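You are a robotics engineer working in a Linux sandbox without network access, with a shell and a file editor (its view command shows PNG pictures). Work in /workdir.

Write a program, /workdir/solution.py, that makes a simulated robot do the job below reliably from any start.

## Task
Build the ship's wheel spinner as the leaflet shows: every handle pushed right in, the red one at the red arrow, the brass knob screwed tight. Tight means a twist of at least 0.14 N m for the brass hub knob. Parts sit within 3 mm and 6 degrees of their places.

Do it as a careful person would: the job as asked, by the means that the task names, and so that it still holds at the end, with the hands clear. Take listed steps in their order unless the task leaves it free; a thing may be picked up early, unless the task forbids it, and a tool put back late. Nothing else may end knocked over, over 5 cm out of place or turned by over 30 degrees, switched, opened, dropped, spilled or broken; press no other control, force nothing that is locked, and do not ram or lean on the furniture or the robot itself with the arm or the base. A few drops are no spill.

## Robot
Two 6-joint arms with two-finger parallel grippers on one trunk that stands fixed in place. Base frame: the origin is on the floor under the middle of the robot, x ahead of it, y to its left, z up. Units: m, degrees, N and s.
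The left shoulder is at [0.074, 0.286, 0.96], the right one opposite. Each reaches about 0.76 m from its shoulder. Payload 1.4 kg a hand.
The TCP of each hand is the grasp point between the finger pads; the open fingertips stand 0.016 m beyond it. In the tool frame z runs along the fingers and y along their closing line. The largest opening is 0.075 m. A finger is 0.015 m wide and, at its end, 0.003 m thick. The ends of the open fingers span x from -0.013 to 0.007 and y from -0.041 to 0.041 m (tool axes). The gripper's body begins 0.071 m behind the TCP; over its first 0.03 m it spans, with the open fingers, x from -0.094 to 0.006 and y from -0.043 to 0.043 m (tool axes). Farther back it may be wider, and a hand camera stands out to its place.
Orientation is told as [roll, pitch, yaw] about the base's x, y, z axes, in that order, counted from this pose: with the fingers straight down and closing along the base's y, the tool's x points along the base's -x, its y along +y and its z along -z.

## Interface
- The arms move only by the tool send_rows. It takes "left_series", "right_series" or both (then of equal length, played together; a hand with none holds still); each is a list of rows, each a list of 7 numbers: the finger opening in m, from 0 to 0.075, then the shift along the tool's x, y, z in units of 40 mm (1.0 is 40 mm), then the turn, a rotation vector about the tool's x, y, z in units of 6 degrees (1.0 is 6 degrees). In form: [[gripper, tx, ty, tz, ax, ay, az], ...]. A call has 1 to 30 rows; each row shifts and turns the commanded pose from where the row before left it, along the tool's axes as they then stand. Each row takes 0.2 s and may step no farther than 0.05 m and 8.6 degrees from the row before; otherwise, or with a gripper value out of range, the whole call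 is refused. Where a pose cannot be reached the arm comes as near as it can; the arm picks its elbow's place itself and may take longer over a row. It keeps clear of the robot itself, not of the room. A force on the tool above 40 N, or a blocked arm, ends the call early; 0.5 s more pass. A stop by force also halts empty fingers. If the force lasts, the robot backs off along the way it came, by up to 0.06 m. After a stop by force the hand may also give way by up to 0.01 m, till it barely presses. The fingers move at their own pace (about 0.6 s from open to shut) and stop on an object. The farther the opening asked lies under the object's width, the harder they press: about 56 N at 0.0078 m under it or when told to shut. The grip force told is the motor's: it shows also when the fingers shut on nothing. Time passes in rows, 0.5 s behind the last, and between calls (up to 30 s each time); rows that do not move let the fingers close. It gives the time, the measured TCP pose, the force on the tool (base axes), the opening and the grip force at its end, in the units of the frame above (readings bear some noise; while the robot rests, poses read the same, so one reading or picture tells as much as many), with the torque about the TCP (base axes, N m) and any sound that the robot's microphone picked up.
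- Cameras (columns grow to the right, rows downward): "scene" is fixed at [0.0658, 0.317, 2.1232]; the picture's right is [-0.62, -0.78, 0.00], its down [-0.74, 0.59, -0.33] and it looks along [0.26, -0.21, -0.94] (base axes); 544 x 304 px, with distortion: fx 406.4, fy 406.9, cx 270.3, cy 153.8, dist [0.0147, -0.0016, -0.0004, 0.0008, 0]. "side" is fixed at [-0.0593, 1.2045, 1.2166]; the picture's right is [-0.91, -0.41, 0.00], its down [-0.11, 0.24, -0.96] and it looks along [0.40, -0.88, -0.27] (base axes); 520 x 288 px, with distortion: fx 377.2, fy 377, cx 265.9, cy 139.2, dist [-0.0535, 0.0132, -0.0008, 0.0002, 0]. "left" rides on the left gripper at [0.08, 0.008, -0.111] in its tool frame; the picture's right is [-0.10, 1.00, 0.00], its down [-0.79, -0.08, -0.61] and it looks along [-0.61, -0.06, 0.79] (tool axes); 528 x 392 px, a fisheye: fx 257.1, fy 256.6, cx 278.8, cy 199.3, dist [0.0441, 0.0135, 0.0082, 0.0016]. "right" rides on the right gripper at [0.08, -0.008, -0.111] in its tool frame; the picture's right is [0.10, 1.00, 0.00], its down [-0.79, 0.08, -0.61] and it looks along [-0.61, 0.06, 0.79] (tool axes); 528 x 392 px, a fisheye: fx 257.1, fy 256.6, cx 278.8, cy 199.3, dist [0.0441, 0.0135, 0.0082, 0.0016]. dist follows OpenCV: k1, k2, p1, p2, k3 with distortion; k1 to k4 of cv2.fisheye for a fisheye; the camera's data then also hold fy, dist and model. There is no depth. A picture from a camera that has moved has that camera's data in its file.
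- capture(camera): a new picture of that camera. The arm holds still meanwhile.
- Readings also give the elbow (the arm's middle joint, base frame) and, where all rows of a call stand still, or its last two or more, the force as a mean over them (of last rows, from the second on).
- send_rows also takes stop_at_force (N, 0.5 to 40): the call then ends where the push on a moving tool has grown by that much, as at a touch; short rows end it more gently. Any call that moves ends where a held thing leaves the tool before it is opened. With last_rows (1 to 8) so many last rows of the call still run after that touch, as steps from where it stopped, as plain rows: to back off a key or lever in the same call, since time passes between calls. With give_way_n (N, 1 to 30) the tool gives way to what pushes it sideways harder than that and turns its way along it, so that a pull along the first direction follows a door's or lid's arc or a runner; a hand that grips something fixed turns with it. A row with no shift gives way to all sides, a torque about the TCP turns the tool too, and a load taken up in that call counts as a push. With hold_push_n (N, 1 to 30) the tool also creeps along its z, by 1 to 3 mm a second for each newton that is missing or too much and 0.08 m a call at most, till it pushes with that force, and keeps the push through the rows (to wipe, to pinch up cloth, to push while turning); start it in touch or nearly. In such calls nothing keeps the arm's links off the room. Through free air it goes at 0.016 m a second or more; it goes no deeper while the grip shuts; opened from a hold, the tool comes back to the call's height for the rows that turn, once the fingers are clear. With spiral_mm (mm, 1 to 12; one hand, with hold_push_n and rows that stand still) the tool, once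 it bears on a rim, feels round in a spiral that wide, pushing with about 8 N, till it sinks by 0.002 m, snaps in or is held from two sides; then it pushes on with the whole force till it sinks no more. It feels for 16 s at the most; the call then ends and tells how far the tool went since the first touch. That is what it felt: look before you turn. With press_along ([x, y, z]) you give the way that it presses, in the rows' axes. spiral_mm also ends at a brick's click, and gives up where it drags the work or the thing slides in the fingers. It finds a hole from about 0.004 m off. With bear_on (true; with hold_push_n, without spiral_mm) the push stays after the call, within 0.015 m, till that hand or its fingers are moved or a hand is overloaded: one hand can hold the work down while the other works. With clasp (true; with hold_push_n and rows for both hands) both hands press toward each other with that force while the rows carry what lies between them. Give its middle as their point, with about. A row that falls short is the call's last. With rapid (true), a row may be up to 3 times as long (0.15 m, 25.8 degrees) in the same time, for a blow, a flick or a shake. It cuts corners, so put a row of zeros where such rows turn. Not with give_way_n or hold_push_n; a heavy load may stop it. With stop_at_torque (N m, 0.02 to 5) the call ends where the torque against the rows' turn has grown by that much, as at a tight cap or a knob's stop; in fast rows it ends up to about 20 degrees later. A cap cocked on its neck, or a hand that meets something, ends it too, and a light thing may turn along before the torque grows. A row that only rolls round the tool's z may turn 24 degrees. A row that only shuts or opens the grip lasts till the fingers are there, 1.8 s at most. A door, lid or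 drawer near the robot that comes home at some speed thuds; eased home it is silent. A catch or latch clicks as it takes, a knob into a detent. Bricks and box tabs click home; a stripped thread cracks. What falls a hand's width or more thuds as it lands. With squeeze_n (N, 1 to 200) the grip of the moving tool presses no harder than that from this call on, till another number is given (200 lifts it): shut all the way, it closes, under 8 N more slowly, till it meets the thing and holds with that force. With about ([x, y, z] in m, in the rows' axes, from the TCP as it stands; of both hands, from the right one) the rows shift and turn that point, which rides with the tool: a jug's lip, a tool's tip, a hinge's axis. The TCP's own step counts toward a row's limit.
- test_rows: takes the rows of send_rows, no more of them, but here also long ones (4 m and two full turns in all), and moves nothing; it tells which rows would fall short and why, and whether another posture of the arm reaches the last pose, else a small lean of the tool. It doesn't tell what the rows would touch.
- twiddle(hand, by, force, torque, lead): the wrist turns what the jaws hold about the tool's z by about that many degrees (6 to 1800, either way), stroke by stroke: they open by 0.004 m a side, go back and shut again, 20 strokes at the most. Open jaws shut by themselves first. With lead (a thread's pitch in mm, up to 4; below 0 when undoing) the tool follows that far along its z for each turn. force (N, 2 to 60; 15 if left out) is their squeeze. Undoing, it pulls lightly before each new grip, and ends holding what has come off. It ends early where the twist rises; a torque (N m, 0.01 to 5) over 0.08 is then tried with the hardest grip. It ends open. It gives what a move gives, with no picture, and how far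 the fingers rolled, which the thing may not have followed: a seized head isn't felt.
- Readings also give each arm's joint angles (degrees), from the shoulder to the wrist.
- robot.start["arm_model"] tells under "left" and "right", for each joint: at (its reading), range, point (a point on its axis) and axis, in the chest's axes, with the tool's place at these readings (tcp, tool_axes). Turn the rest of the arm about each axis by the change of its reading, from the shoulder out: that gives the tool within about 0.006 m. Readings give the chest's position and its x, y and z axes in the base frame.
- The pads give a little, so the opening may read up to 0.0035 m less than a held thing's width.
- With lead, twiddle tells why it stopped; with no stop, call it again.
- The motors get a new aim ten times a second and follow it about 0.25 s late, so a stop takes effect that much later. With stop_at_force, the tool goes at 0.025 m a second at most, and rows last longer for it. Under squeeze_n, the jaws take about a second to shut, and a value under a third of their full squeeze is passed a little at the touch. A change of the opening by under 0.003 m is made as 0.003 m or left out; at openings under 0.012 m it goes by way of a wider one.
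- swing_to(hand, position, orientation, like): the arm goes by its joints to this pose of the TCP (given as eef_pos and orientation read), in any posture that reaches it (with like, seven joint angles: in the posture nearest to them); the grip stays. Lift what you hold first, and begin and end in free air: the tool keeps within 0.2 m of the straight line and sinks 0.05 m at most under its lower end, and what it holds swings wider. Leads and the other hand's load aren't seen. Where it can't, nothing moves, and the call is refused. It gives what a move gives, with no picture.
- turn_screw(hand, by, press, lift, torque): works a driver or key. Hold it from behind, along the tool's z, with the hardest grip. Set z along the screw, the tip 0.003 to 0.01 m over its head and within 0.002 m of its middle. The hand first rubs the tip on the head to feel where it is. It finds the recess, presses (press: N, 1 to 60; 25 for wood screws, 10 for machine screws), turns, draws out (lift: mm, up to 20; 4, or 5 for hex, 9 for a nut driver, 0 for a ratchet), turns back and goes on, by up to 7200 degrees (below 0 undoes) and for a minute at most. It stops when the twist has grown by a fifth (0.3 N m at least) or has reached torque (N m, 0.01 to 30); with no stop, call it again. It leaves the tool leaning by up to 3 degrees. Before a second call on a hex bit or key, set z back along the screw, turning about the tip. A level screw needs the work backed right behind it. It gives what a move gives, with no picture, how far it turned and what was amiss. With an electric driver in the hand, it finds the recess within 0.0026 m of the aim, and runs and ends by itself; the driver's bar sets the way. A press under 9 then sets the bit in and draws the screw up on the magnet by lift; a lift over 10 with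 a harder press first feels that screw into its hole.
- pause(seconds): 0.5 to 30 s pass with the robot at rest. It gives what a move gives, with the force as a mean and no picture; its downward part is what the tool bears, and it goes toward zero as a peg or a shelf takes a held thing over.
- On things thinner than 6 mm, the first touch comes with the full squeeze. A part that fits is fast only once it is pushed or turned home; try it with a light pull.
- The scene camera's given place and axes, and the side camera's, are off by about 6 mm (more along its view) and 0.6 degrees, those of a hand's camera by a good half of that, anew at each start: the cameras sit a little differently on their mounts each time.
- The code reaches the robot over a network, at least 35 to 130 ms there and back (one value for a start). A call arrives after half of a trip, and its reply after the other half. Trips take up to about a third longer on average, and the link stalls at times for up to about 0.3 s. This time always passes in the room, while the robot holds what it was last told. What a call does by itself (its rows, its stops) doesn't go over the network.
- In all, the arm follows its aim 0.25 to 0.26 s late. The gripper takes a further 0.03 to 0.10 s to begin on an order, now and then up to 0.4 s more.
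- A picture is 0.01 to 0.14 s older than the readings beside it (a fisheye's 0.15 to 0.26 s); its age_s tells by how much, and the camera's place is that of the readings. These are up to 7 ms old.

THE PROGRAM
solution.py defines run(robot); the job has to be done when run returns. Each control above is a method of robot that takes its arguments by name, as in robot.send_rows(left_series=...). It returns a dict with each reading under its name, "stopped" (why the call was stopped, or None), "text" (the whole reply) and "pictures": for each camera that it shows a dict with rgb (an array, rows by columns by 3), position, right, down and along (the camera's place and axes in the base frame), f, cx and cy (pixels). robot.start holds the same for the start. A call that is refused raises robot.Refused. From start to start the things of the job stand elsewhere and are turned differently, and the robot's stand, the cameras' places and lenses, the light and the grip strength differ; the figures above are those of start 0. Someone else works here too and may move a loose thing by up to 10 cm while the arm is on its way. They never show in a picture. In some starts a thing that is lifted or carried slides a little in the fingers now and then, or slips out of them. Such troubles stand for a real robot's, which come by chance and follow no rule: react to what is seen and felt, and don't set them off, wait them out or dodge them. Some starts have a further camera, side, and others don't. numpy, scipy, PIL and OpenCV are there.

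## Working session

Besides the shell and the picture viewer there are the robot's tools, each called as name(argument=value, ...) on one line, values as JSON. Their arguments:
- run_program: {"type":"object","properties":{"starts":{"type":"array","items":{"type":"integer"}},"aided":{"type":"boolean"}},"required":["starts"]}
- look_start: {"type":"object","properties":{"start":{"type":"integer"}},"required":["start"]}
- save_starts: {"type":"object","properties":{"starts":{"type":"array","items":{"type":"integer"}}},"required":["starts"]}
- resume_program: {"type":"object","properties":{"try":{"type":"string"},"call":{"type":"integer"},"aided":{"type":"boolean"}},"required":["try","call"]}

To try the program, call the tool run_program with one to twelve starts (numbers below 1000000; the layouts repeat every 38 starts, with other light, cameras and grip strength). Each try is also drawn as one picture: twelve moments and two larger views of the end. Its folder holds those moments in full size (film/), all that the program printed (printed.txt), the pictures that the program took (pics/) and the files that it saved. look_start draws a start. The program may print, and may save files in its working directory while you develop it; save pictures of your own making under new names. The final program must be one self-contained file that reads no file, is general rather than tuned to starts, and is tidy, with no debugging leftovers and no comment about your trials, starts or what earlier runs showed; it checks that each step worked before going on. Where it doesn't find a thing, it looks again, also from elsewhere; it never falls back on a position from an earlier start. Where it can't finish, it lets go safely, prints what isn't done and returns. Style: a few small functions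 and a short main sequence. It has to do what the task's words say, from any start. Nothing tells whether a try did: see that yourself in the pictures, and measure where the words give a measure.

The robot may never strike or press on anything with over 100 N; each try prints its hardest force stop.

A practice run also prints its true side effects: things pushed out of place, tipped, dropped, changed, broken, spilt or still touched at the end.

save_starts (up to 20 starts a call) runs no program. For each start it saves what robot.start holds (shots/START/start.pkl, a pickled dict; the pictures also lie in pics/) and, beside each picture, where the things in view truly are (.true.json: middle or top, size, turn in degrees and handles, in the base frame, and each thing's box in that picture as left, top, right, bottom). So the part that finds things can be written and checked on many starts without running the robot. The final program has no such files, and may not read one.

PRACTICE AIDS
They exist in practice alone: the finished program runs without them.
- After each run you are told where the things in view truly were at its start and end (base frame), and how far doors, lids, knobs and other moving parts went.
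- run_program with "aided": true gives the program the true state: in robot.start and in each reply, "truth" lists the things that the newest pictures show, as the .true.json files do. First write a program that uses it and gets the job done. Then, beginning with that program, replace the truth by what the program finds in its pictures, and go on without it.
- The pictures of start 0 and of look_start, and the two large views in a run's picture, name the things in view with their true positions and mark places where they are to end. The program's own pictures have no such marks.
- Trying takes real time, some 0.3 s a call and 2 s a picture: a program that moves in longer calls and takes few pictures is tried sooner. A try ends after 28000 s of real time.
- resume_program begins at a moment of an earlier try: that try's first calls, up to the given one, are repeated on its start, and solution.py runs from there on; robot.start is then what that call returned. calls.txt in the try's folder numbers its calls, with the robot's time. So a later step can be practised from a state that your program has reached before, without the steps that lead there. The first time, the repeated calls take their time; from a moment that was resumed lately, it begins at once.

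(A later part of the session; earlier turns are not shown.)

```bash
cd /workdir; cat > mont.py <<'E'
import sys, cv2, numpy as np
# mont.py out cols scale [crop x0,y0,x1,y1 or -] files...
out,cols,s,crop=sys.argv[1],int(sys.argv[2]),float(sys.argv[3]),sys.argv[4]
ims=[]
for f in sys.argv[5:]:
    im=cv2.imread(f)
    if crop!='-':
        x0,y0,x1,y1=map(int,crop.split(',')); im=im[y0:y1,x0:x1]
    im=cv2.resize(im,None,fx=s,fy=s,interpolation=cv2.INTER_CUBIC if s>=1 else cv2.INTER_AREA)
    cv2.putText(im,f.split('/')[-1][:-4],(3,14),0,.5,(0,255,255),1)
    ims.append(im)
h=max(i.shape[0] for i in ims); w=max(i.shape[1] for i in ims)
ims=[cv2.copyMakeBorder(i,0,h-i.shape[0],0,w-i.shape[1],0) for i in ims]
while len(ims)%cols: ims.append(np.zeros_like(ims[0]))
cv2.imwrite(out,np.vstack([np.hstack(ims[i:i+cols]) for i in range(0,len(ims),cols)]))
E
P=runs/004_start0/pics; python3 mont.py v/a.png 2 1.6 - $P/023_right.png $P/026_right.png $P/029_right.png $P/036_right.png;  python3 mont.py v/b.png 2 1.6 - $P/045_left.png $P/049_left.png $P/052_left.png $P/059_left.png
```

```text
(no output)
```

View /workdir/v/a.png

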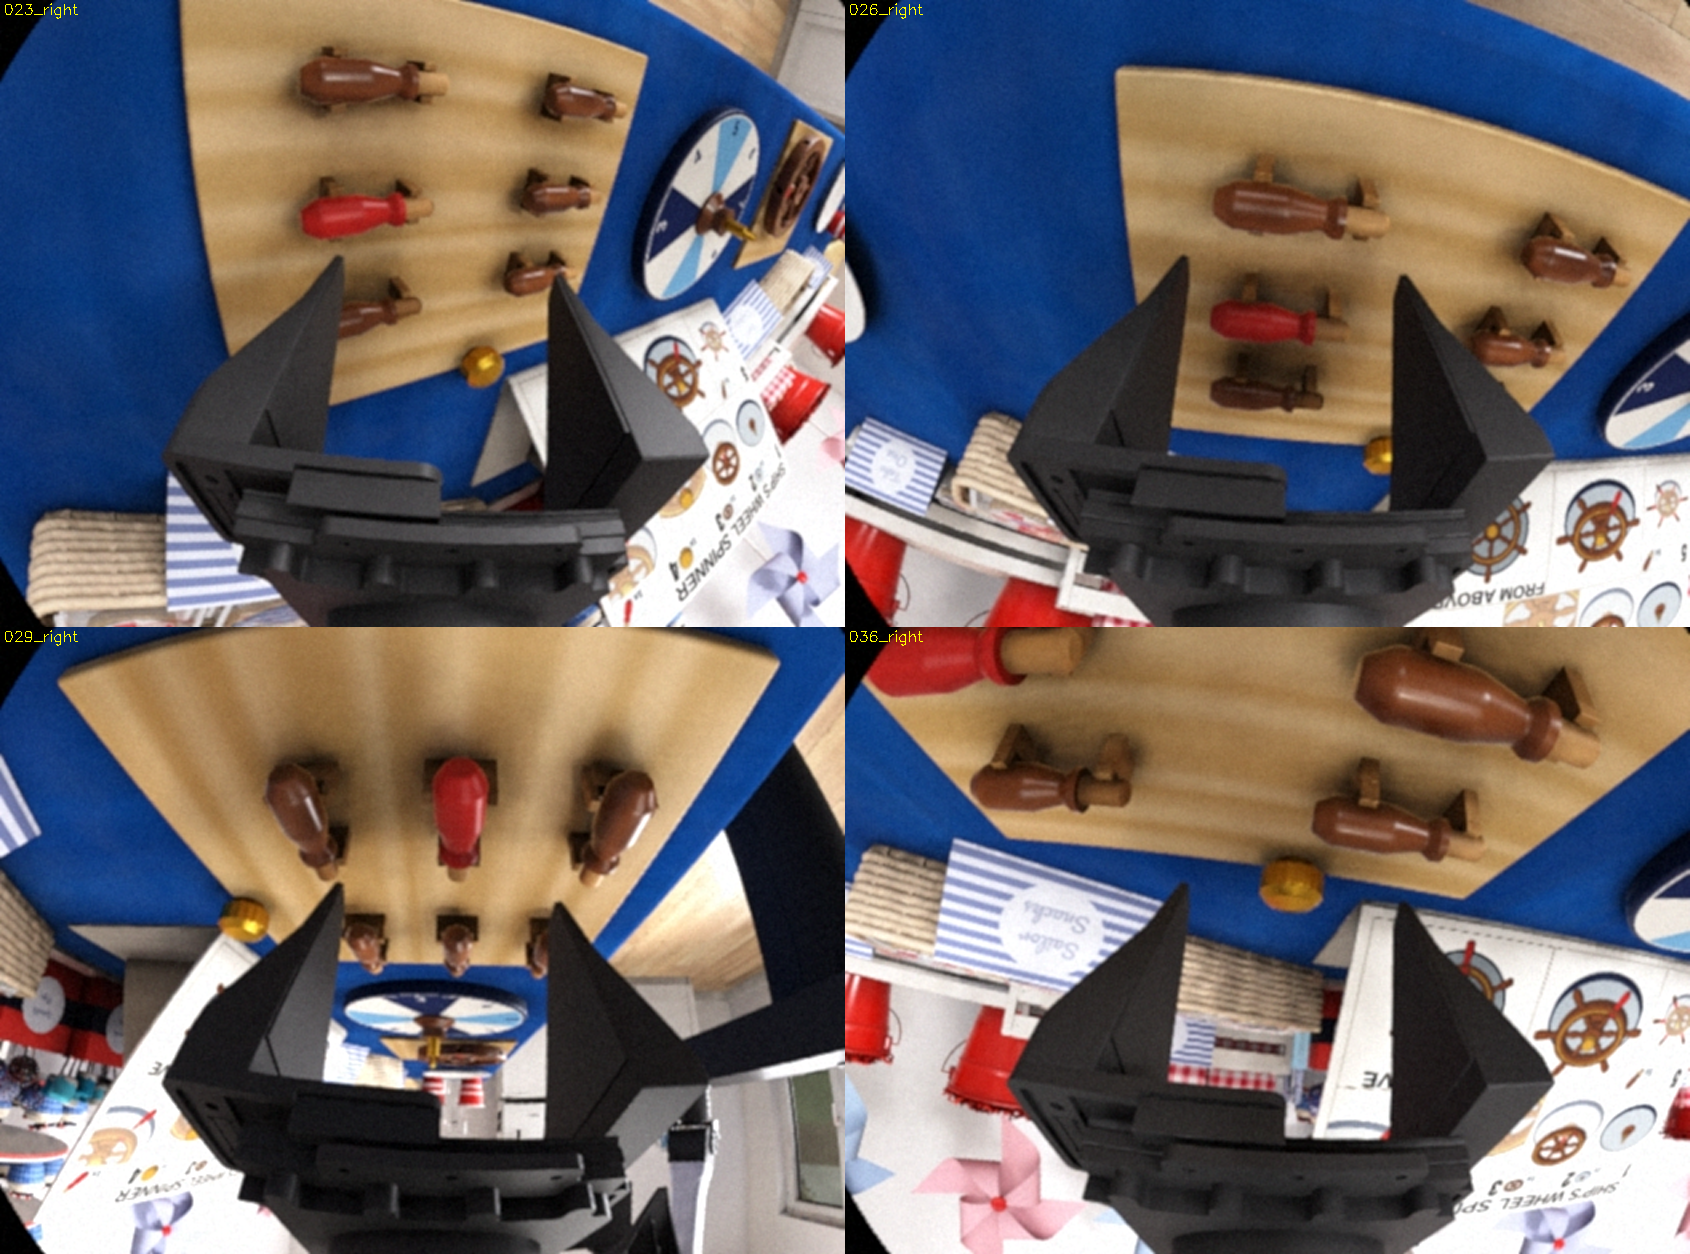

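View /workdir/v/b.png

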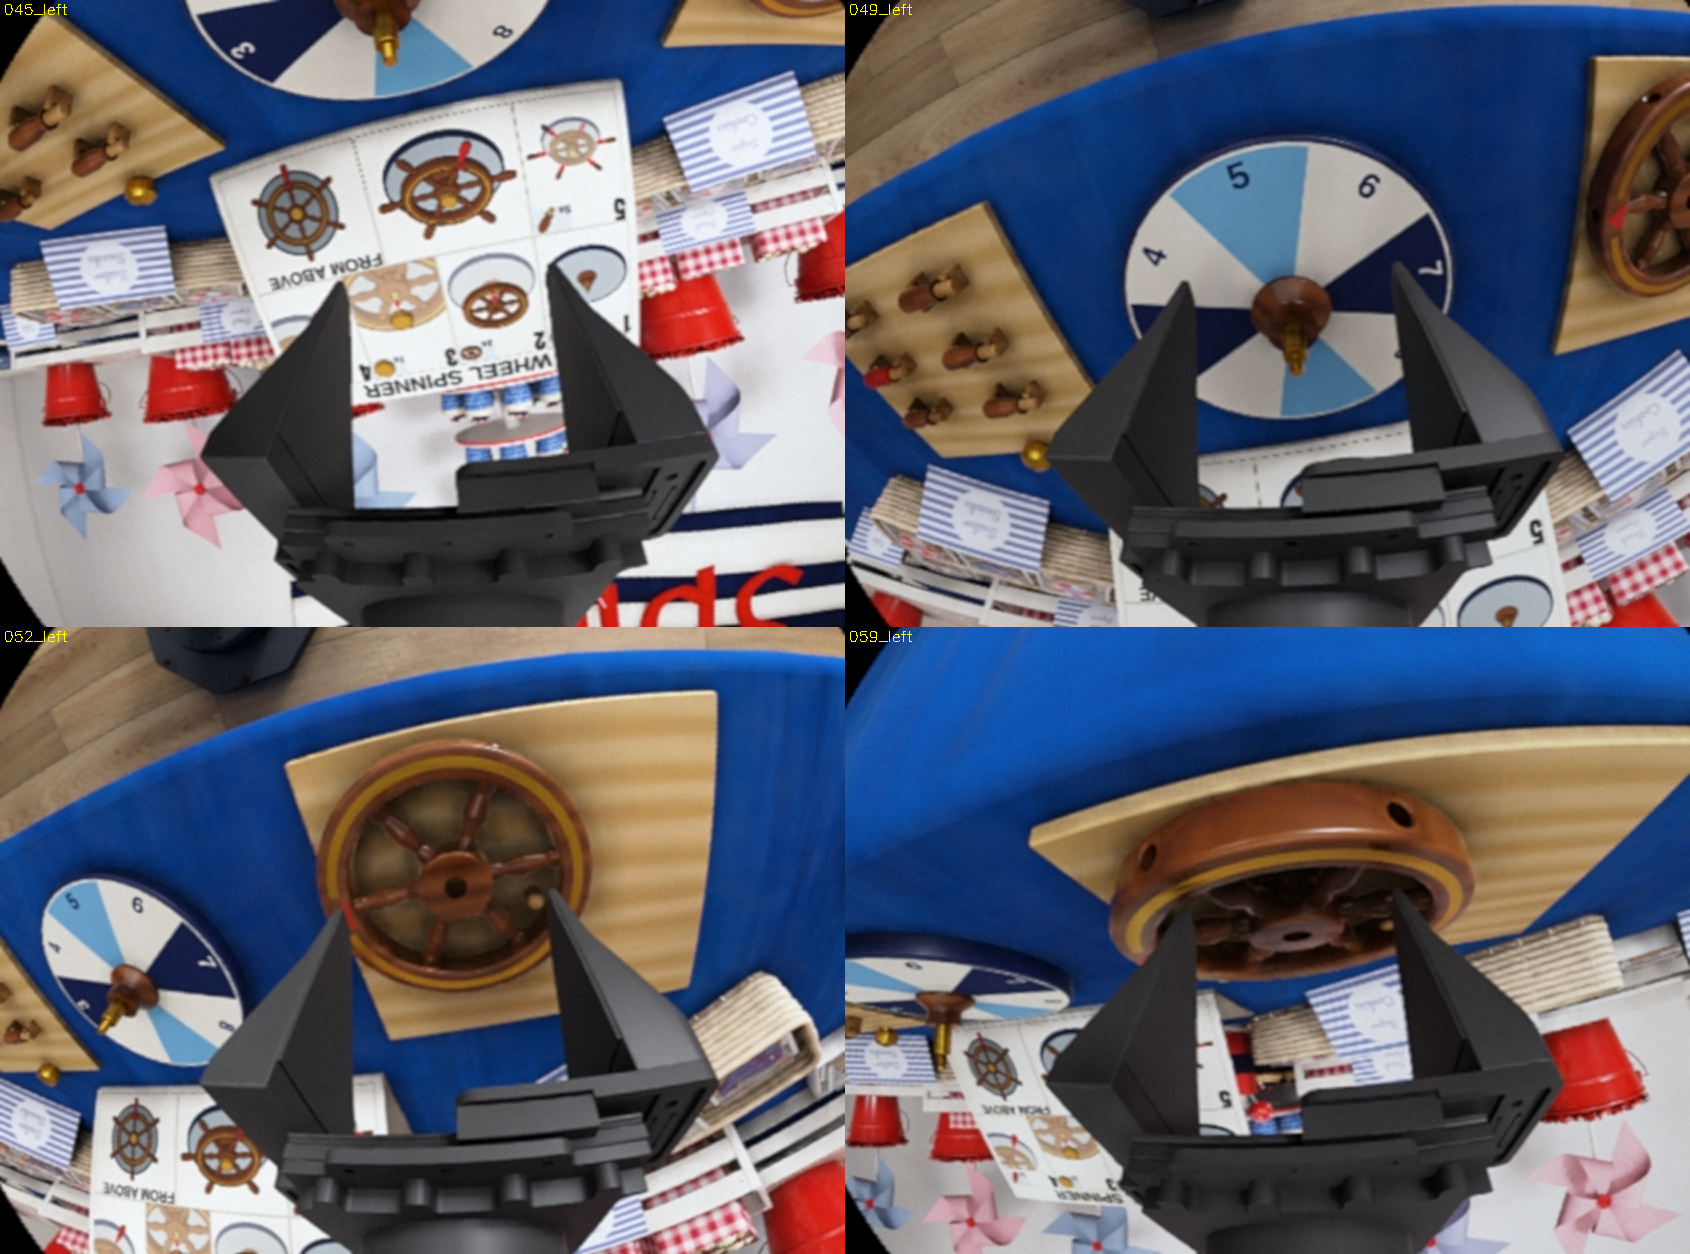

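```bash
cd /workdir; P=runs/004_start0/pics; python3 - <<'E'
import cv2,numpy as np
P='runs/004_start0/pics/'
def c(f,x0,y0,w,h,s,flip=True):
    im=cv2.imread(P+f)[y0:y0+h,x0:x0+w]
    im=cv2.resize(im,None,fx=s,fy=s,interpolation=cv2.INTER_CUBIC)
    return im[::-1,::-1] if flip else im
a=c('045_left.png',125,45,280,210,4)
b=np.hstack([c('049_left.png',245,165,70,80,5),c('059_left.png',30,210,70,80,5),c('036_right.png',245,120,70,80,5)])
b=cv2.copyMakeBorder(b,0,0,0,a.shape[1]-b.shape[1],0)
cv2.imwrite('v/a.png',np.vstack([a,b]))
E
```

```text
(no output)
```

View /workdir/v/a.png

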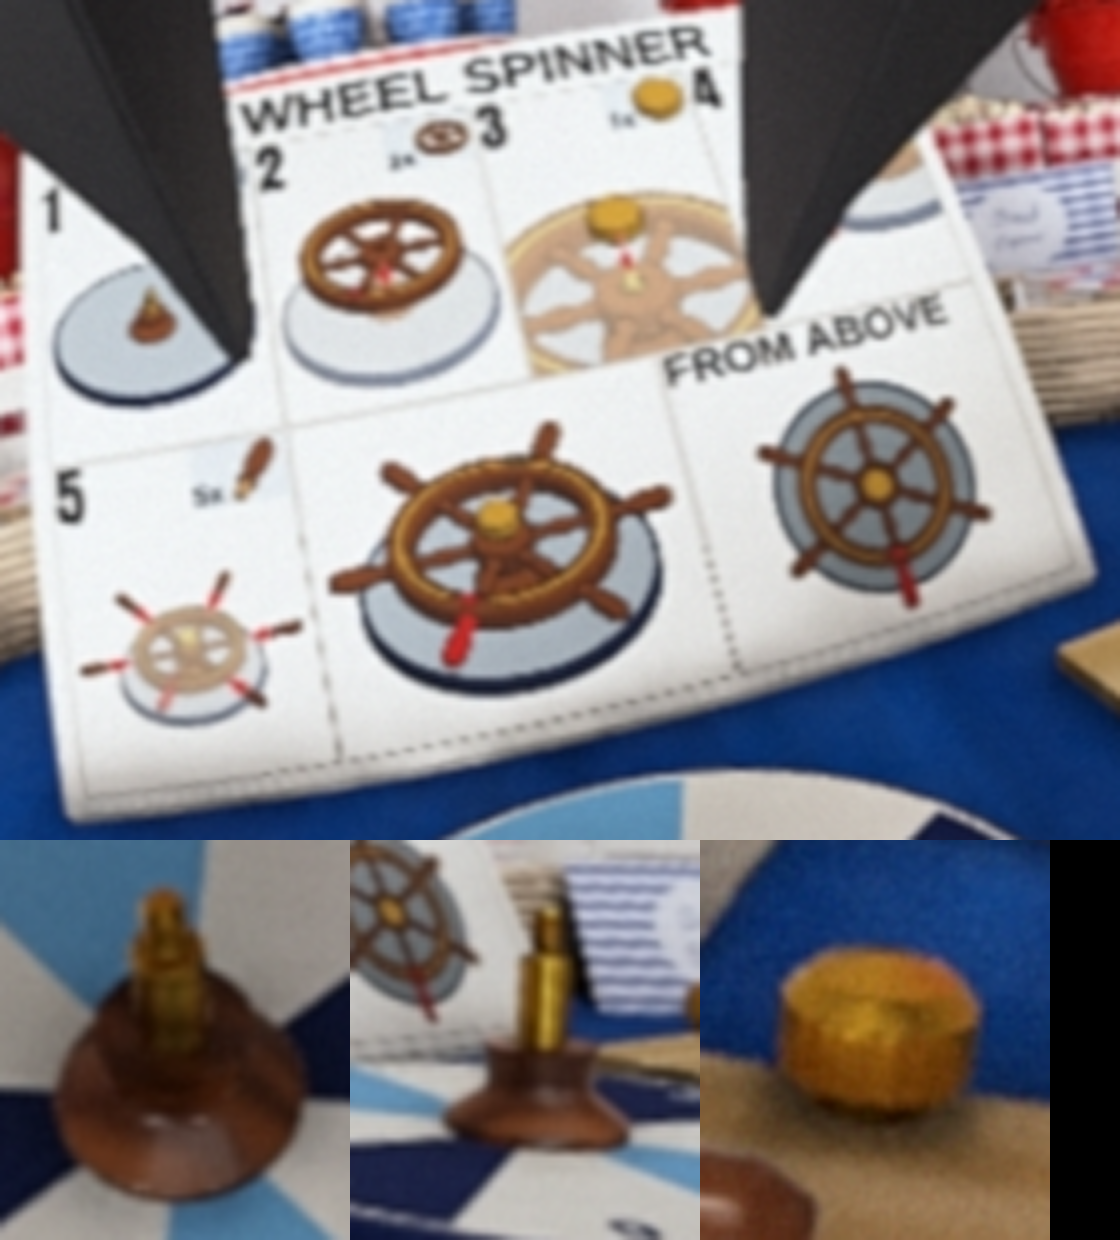

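```bash
cd /workdir; cat > solution.py <<'E'
import numpy as np, pickle, time
def run(robot):
    log=[]
    def go(h,p,o,cams):
        try:
            r=robot.swing_to(hand=h,position=list(p),orientation=list(o))
        except robot.Refused as e:
            print('refused',p,o,e); return
        if cams: r=robot.pause(seconds=.5)
        for c in cams:
            r=robot.capture(camera=c); log.append(r)
    L=['left'];R=['right']
    go('left',[.46,.1,.92],[0,-10,0],L)
    go('left',[.50,.1,.87],[0,-20,0],L)
    go('left',[.515,.097,.85],[0,-20,-20],L)
    go('left',[.515,.097,.82],[0,-30,-20],L)
    go('left',[.515,.097,.815],[0,-45,-20],L)
    go('left',[.545,.087,.83],[0,-45,-20],L)
    go('left',[.515,.097,.86],[0,-30,-65],L)
    go('left',[.515,.097,.86],[0,-30,25],L)
    go('left',[.47,.3,.92],[0,-10,0],L)
    go('left',[.475,.397,.88],[0,-10,0],L)
    go('left',[.49,.397,.84],[0,-10,0],L)
    go('left',[.475,.397,.85],[0,-30,-30],L)
    go('left',[.43,.42,.835],[0,-30,-30],L)
    go('left',[.475,.397,.86],[0,-30,40],L)
    go('left',[.35,.35,.95],[0,0,0],[])
    go('right',[.47,-.22,.92],[0,0,0],R)
    go('right',[.47,-.277,.85],[0,-25,0],R)
    go('right',[.50,-.277,.85],[0,-40,0],R)
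    go('right',[.56,-.2,.86],[0,-40,0],R)
    go('right',[.625,-.181,.84],[0,-40,-20],R)
    go('right',[.56,-.2,.88],[0,-30,30],[])
    go('right',[.55,-.2,.86],[0,-30,82],R)
    go('right',[.49,-.277,.86],[0,-30,82],R)
    pickle.dump(log,open('log.pkl','wb'))
E
```

```text
(no output)
```

run_program(starts=[0], aided=true)

```text
start 0: the program ran to its end; ended at 49 s after 65 calls; force stops 0; side effects: none; picture: runs/005_start0/film.png
truly, at the start (base frame, m): numbered spinner base middle [0.515, 0.097, 0.797], turned -84.0 degrees; ship wheel middle [0.475, 0.397, 0.78], turned -86.0 degrees; wheel handle middle [0.432, -0.152, 0.788], turned 172.0 degrees; wheel handle middle [0.432, -0.277, 0.788], turned 172.0 degrees; wheel handle middle [0.49, -0.152, 0.788], turned 172.0 degrees; red wheel handle middle [0.49, -0.277, 0.788], turned 172.0 degrees; wheel handle middle [0.548, -0.152, 0.788], turned 172.0 degrees; wheel handle middle [0.548, -0.277, 0.788], turned 172.0 degrees; brass hub knob middle [0.625, -0.181, 0.781], turned -116.0 degrees; handle board middle [0.512, -0.215, 0.773], turned -90.0 degrees
truly, at the end (base frame, m): numbered spinner base middle [0.515, 0.097, 0.797], turned -84.0 degrees; ship wheel middle [0.475, 0.397, 0.78], turned -86.0 degrees; wheel handle middle [0.432, -0.152, 0.788], turned 172.0 degrees; wheel handle middle [0.432, -0.277, 0.788], turned 172.0 degrees; wheel handle middle [0.49, -0.152, 0.788], turned 172.0 degrees; red wheel handle middle [0.49, -0.277, 0.788], turned 172.0 degrees; wheel handle middle [0.548, -0.152, 0.788], turned 172.0 degrees; wheel handle middle [0.548, -0.277, 0.788], turned 172.0 degrees; brass hub knob middle [0.625, -0.181, 0.781], turned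 -116.0 degrees; handle board middle [0.512, -0.215, 0.773], turned -90.0 degrees; striped menu card middle [0.727, -0.354, 0.799], turned -121.0 degrees; wheel board middle [0.499, 0.446, 0.771], turned -89.0 degrees; wrapped lifebuoy biscuit middle [0.744, -0.487, 0.831], turned -119.0 degrees; wrapped lifebuoy biscuit middle [0.745, -0.486, 0.813], turned -122.0 degrees; wrapped whale biscuit middle [0.804, -0.385, 0.831], turned -119.0 degrees; wrapped whale biscuit middle [0.804, -0.385, 0.813], turned -119.0 degrees
```

```bash
cd /workdir; ls runs/005_start0; cat runs/005_start0/printed.txt; P=runs/005_start0/pics; F=($(ls $P/*_left.png | tail -n +2)); echo ${F[@]}; python3 mont.py v/a.png 3 1.2 0,0,528,330 ${F[@]:0:12}
```

```text
calls.txt
film
film.png
log.pkl
pics
printed.txt
solution.py
runs/005_start0/pics/003_left.png runs/005_start0/pics/006_left.png runs/005_start0/pics/010_left.png runs/005_start0/pics/013_left.png runs/005_start0/pics/017_left.png runs/005_start0/pics/020_left.png runs/005_start0/pics/023_left.png runs/005_start0/pics/027_left.png runs/005_start0/pics/030_left.png runs/005_start0/pics/034_left.png runs/005_start0/pics/037_left.png runs/005_start0/pics/040_left.png runs/005_start0/pics/044_left.png runs/005_start0/pics/047_left.png
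```

View /workdir/v/a.png

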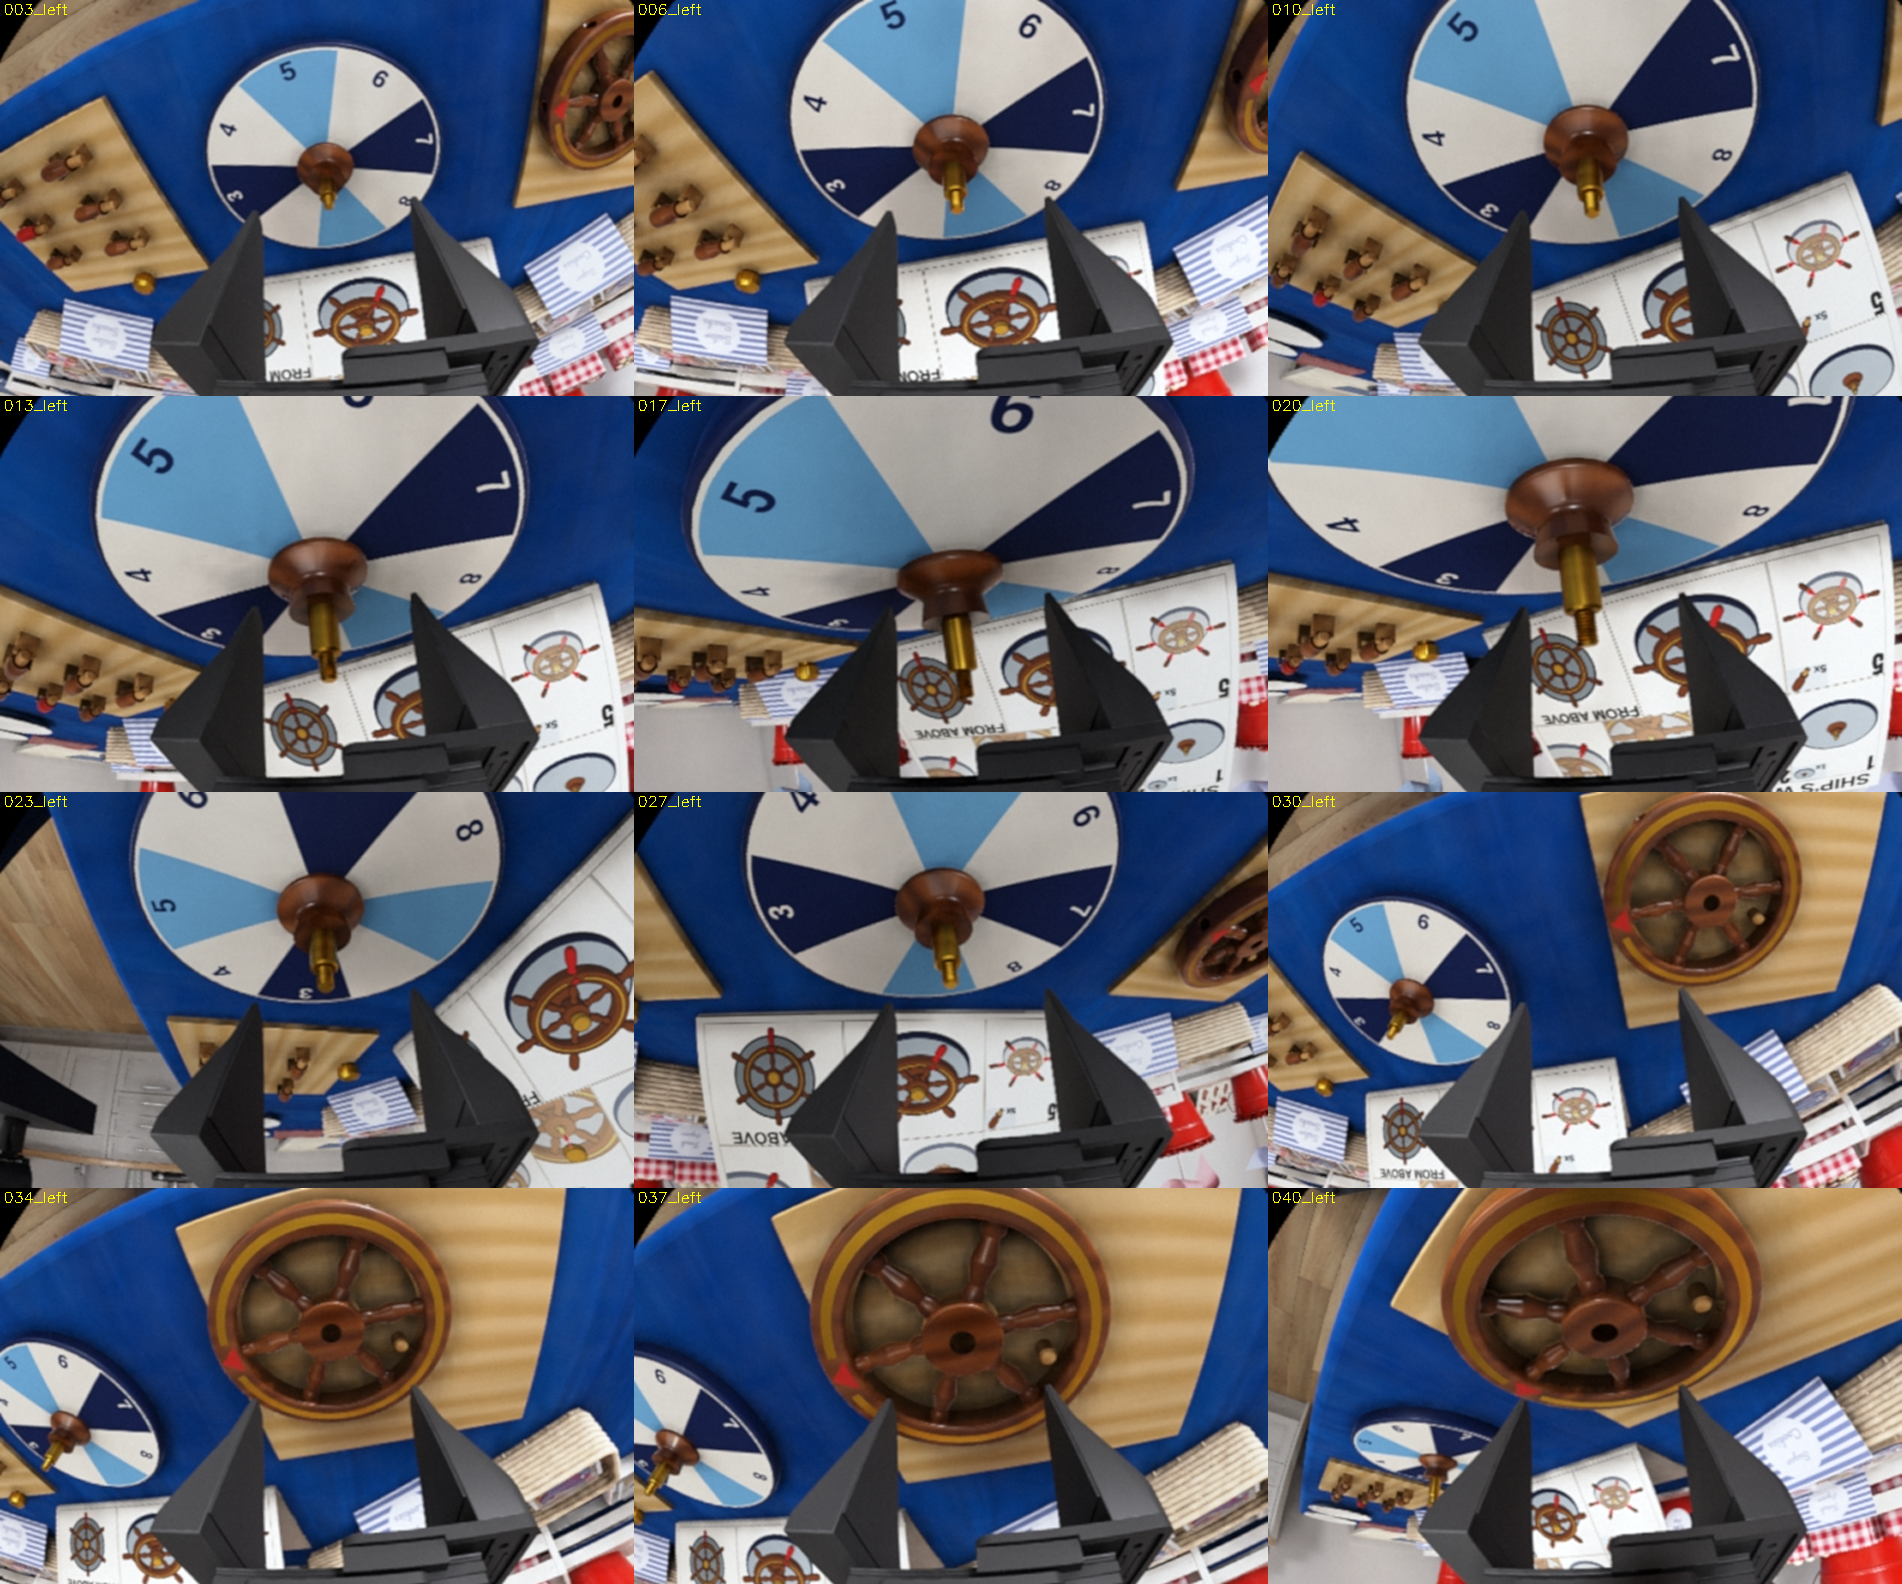

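```bash
cd /workdir; mkdir -p src; cat > src/a_geom.py <<'E'
import cv2
import numpy as np
from scipy.ndimage import gaussian_filter1d, map_coordinates
from scipy.optimize import least_squares
from scipy.spatial.transform import Rotation

X, Y, Z = np.eye(3)


# ---------------------------------------------------------------- geometry

def pose(position=(0, 0, 0), rotation=np.eye(3)):
    T = np.eye(4)
    T[:3, :3], T[:3, 3] = rotation, position
    return T


def shift(x=0.0, y=0.0, z=0.0):
    return pose((x, y, z))


def turn(axis, degrees):
    return pose(rotation=Rotation.from_rotvec(np.radians(degrees) * np.asarray(axis, float)).as_matrix())


def inv(T):
    return pose(-T[:3, :3].T @ T[:3, 3], T[:3, :3].T)


def apply(T, points):
    return np.asarray(points, float) @ T[:3, :3].T + T[:3, 3]


def rotvec(T):
    return Rotation.from_matrix(T[:3, :3]).as_rotvec()


def nudge(step):
    return pose(step[:3], Rotation.from_rotvec(step[3:6]).as_matrix())


def unit(v):
    return v / np.maximum(np.linalg.norm(v, axis=-1, keepdims=True), 1e-12)


def wrap(degrees, period=360.0):
    return (degrees + period / 2) % period - period / 2


def azimuth(v):
    return np.degrees(np.arctan2(v[1], v[0]))


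def radial(degrees):
    a = np.radians(degrees)
    return np.stack([np.cos(a), np.sin(a), 0 * a], -1)


DOWN = turn(Y, 180)


def tool_pose(position, orientation):
    return pose(position, Rotation.from_euler("xyz", orientation, degrees=True).as_matrix()) @ DOWN


def orientation_of(T):
    return Rotation.from_matrix((T @ DOWN)[:3, :3]).as_euler("xyz", degrees=True)
E
cat > src/b_view.py <<'E'


# ---------------------------------------------------------------- pictures

class View:
    """A picture with its camera, placed in the base frame as the robot reads it."""

    def __init__(self, picture):
        self.rgb = picture["rgb"].astype(np.float32)
        axes = np.column_stack([picture[k] for k in ("right", "down", "along")])
        self.pose = pose(picture["position"], Rotation.from_matrix(axes).as_matrix())
        self.focal = np.array([picture["f"], picture.get("fy", picture["f"])])
        self.middle = np.array([picture["cx"], picture["cy"]])
        self.dist = np.asarray(picture.get("dist", np.zeros(5)), float)
        self.fisheye = picture.get("model") == "fisheye"
        self.clear = np.ones(self.rgb.shape[:2], np.float32)

    def project(self, points):
        p = apply(inv(self.pose), points)
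        if self.fisheye:
            r = np.maximum(np.hypot(p[..., 0], p[..., 1]), 1e-9)
            t = np.minimum(np.arctan2(r, p[..., 2]), 1.5)
            xy = p[..., :2] * (t * np.polyval([*self.dist[3::-1], 1], t * t) / r)[..., None]
        else:
            k1, k2, p1, p2, k3 = self.dist
            x, y = np.moveaxis(p[..., :2] / np.maximum(p[..., 2:], 1e-3), -1, 0)
            r2 = np.minimum(x * x + y * y, 2.0)
            g = 1 + r2 * (k1 + r2 * (k2 + r2 * k3))
            xy = np.stack([x * g + 2 * p1 * x * y + p2 * (r2 + 2 * x * x),
                           y * g + 2 * p2 * x * y + p1 * (r2 + 2 * y * y)], -1)
        return xy * self.focal + self.middle

    def sample(self, image, pixels):
        return map_coordinates(image, [pixels[..., 1], pixels[..., 0]], order=1, cval=0.0)

    def plan(self, centre, half, step):
        """The picture laid onto the centre pose's xy plane, and where that plane is seen."""
        line = np.arange(-round(half / step), round(half / step) + 1) * step
        x, y = np.meshgrid(line, line)
        pixels = self.project(apply(centre, np.stack([x, y, 0 * x], -1))).astype(np.float32)
        return [cv2.remap(image, pixels, None, cv2.INTER_LINEAR) for image in (self.rgb, self.clear)]
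E
cat > dev.py <<'E'
import pickle, glob, json, sys
for f in sorted(glob.glob('/workdir/src/[a-b]_*.py')): exec(open(f).read())
np.set_printoptions(precision=4,suppress=True,linewidth=160)
def loadpic(path):
    d=json.load(open(path[:-4]+'.json')); d['rgb']=cv2.imread(path)[...,::-1].copy(); return d
def draw(view,pts_list,s=3,crop=None,colors=None,flip=False):
    im=cv2.resize(view.rgb[...,::-1].astype(np.uint8),None,fx=s,fy=s,interpolation=cv2.INTER_CUBIC)
    for i,uv in enumerate(pts_list):
        c=(colors or [(0,255,0),(255,0,255),(0,255,255),(255,255,0)])[i%4]
        for u in uv:
            if np.all(np.abs(u)<5000): cv2.circle(im,(int(round((u[0]+.5)*s-.5)),int(round((u[1]+.5)*s-.5))),1 if s>=3 else 0,c,-1)
    if crop is not None:
        x0,y0,x1,y1=[int(v)*s for v in crop]
        im=cv2.copyMakeBorder(im,200*s,200*s,200*s,200*s,0)[y0+200*s:y1+200*s,x0+200*s:x1+200*s]
    return im[::-1,::-1] if flip else im
def grid(ims,cols,path='v/a.png'):
    ims=list(ims)
    h=max(i.shape[0] for i in ims); w=max(i.shape[1] for i in ims)
    ims=[cv2.copyMakeBorder(np.ascontiguousarray(i),0,h-i.shape[0],0,w-i.shape[1],0) for i in ims]
    while len(ims)%cols: ims.append(np.zeros_like(ims[0]))
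    cv2.imwrite(path,np.vstack([np.hstack(ims[i:i+cols]) for i in range(0,len(ims),cols)]))
E
cat > t1.py <<'E'
exec(open('dev.py').read())
P='runs/005_start0/pics/'
def circle(r,z,n=120,a0=0,a1=360):
    d=radial(np.linspace(a0,a1,n,endpoint=False)); return d*r+Z*z,d
def measure(v,T,p,n,ch,span):
    uv=v.project(apply(T,p)); t=np.cross(Z,n)
    tn=unit(v.project(apply(T,p+1e-4*t))-uv); nn=np.c_[-tn[:,1],tn[:,0]]
    nn*=np.sign(np.sum(nn*(v.project(apply(T,p+1e-4*n))-uv),1))[:,None]
    s=np.arange(-span-2,span+2.01,.5)
    prof=v.sample(ch,uv[:,None]+nn[:,None]*s[None,:,None])
    g=gaussian_filter1d(prof,1.5,axis=1,order=1,mode='nearest')*2
    k=np.argmax(g[:,4:-4],1)+4; i=np.arange(len(k))
    a,b,c=g[i,k-1],g[i,k],g[i,k+1]
    off=s[k]+.5*np.clip(.5*(a-c)/np.minimum(a-2*b+c,-1e-6),-1,1)
    ok=(b>6)&(b>=a)&(b>=c)&(uv[:,0]>5)&(uv[:,1]>5)&(uv[:,0]<522)&(uv[:,1]<250)
    return uv+nn*off[:,None],nn,ok
def disc(R):
    p,d=circle(R,0); P=[p];N=[-d]
    for k in range(8):
        r=np.linspace(.035,.10,14)[:,None]; a=45*k
        P.append(r*radial(a)); N.append(np.tile(radial(a+90)*(1 if k%2 else -1),(14,1)))
    return np.vstack(P),np.vstack(N)
if __name__=='__main__':
  ims=[];out={}
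  for f in ['003','006','010','013','017','020','023','027']:
    v=View(loadpic(P+f+'_left.png'))
    T=shift(.515,.097,.776)@turn(Z,-84+90)
    p,n=disc(.108)
    for span in (25,15,8,4,2,2):
        uv,nn,ok=measure(v,T,p,n,v.rgb[...,0],span)
        res=lambda x:np.sum((v.project(apply(T@nudge(x),p))-uv)*nn,1)[ok]
        r=least_squares(res,np.zeros(6),loss='cauchy',f_scale=span/6,x_scale=[.001]*3+[.01]*3)
        T=T@nudge(r.x)
    print(f,T[:3,3],np.degrees(rotvec(T)),ok.sum(),np.median(abs(r.fun)))
    out[f]=T
    ims.append(draw(v,[v.project(apply(T,p)),v.project(apply(T,circle(.112,-.016)[0])),v.project(apply(T,Z*np.arange(0,.06,.01)[:,None]))],2,(60,0,460,260)))
  grid(ims[:6],2); pickle.dump(out,open('disc5.pkl','wb'))
E
python3 t1.py
```

```text
003 [0.5221 0.086  0.78  ] [ -3.6004  -2.4618 -11.3472] 225 0.15106833363483385
006 [0.5226 0.0875 0.7812] [ -4.308   -2.84   -11.5945] 205 0.17289836770796252
010 [0.5192 0.0873 0.7799] [ -4.2719  -2.2076 -11.6901] 193 0.15190685757317104
013 [0.5182 0.0878 0.7831] [ -4.7495  -2.2623 -12.4679] 188 0.13647282751707007
017 [0.5166 0.0884 0.7862] [ -5.3953  -2.0341 -13.5729] 175 0.18667224566020266
020 [0.517  0.0878 0.7841] [ -5.4632  -2.1016 -13.2745] 161 0.09958151178102626
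023 [0.5147 0.0888 0.782 ] [ -3.7222  -0.7237 -12.1889] 189 0.1636514347713254
027 [0.5235 0.0858 0.7804] [ -4.7004  -3.7354 -12.0538] 186 0.14620537784336737
```

View /workdir/v/a.png

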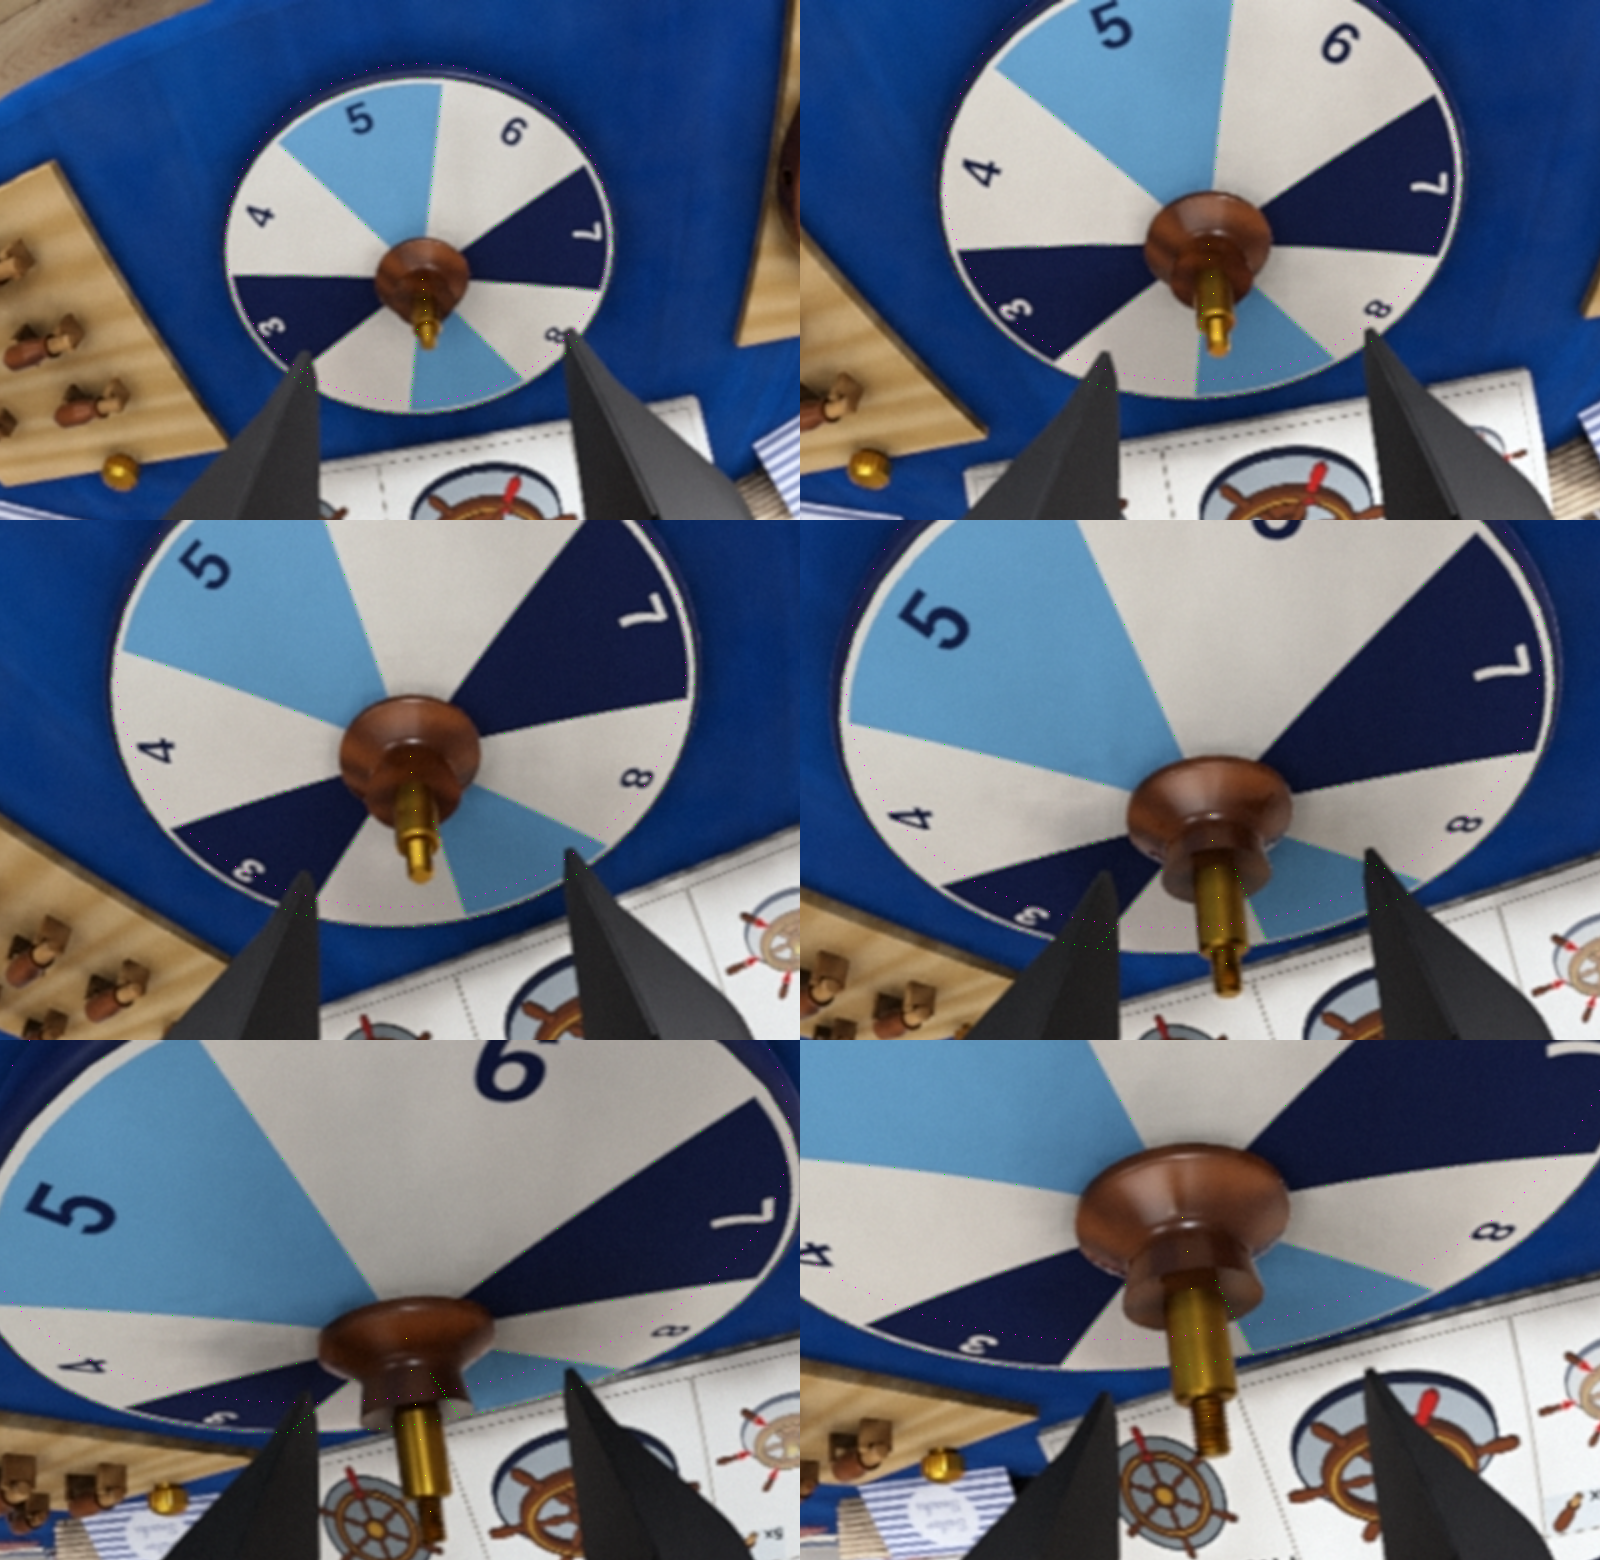

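```bash
cd /workdir; cat >> dev.py <<'E'
def rect(v,T,xr,yr,ppm=12,gridmm=5):
    xs=np.arange(xr[0],xr[1],1/ppm)/1000; ys=np.arange(yr[1],yr[0],-1/ppm)/1000
    x,y=np.meshgrid(xs,ys); px=v.project(apply(T,np.stack([x,y,0*x],-1))).astype(np.float32)
    im=np.clip(cv2.remap(v.rgb,px,None,cv2.INTER_CUBIC)[...,::-1],0,255).astype(np.uint8).copy()
    if gridmm:
      ov=im.copy()
      for g in range(-300,300,gridmm):
        u=int(round((g-xr[0])*ppm)); w=int(round((yr[1]-g)*ppm))
        cv2.line(ov,(u,0),(u,9999),(0,255,0),1); cv2.line(ov,(0,w),(9999,w),(0,255,0),1)
      im=cv2.addWeighted(im,.75,ov,.25,0)
      for g in range(-300,300,gridmm*2):
        u=int(round((g-xr[0])*ppm)); w=int(round((yr[1]-g)*ppm))
        cv2.putText(im,str(g),(u,12),0,.4,(0,255,255),1); cv2.putText(im,str(g),(0,w),0,.4,(0,255,255),1)
    return im
def facing(v,T):
    c=apply(inv(T),v.pose[:3,3]); return T@turn(Z,azimuth(c)+90)@turn(X,90)
E
cat > t2.py <<'E'
exec(open('dev.py').read())
P='runs/005_start0/pics/'
D=pickle.load(open('disc5.pkl','rb'))
ims=[]
for f in ['013','017','020']:
    v=View(loadpic(P+f+'_left.png')); T=D[f]
    print(apply(inv(T),v.pose[:3,3]))
    ims.append(rect(v,facing(v,T),(-28,28),(-12,68),10))
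grid(ims,3)
E
python3 t2.py
```

```text
[-0.1238  0.0251  0.0999]
[-0.1354  0.0262  0.0582]
[-0.1023  0.022   0.0752]
```

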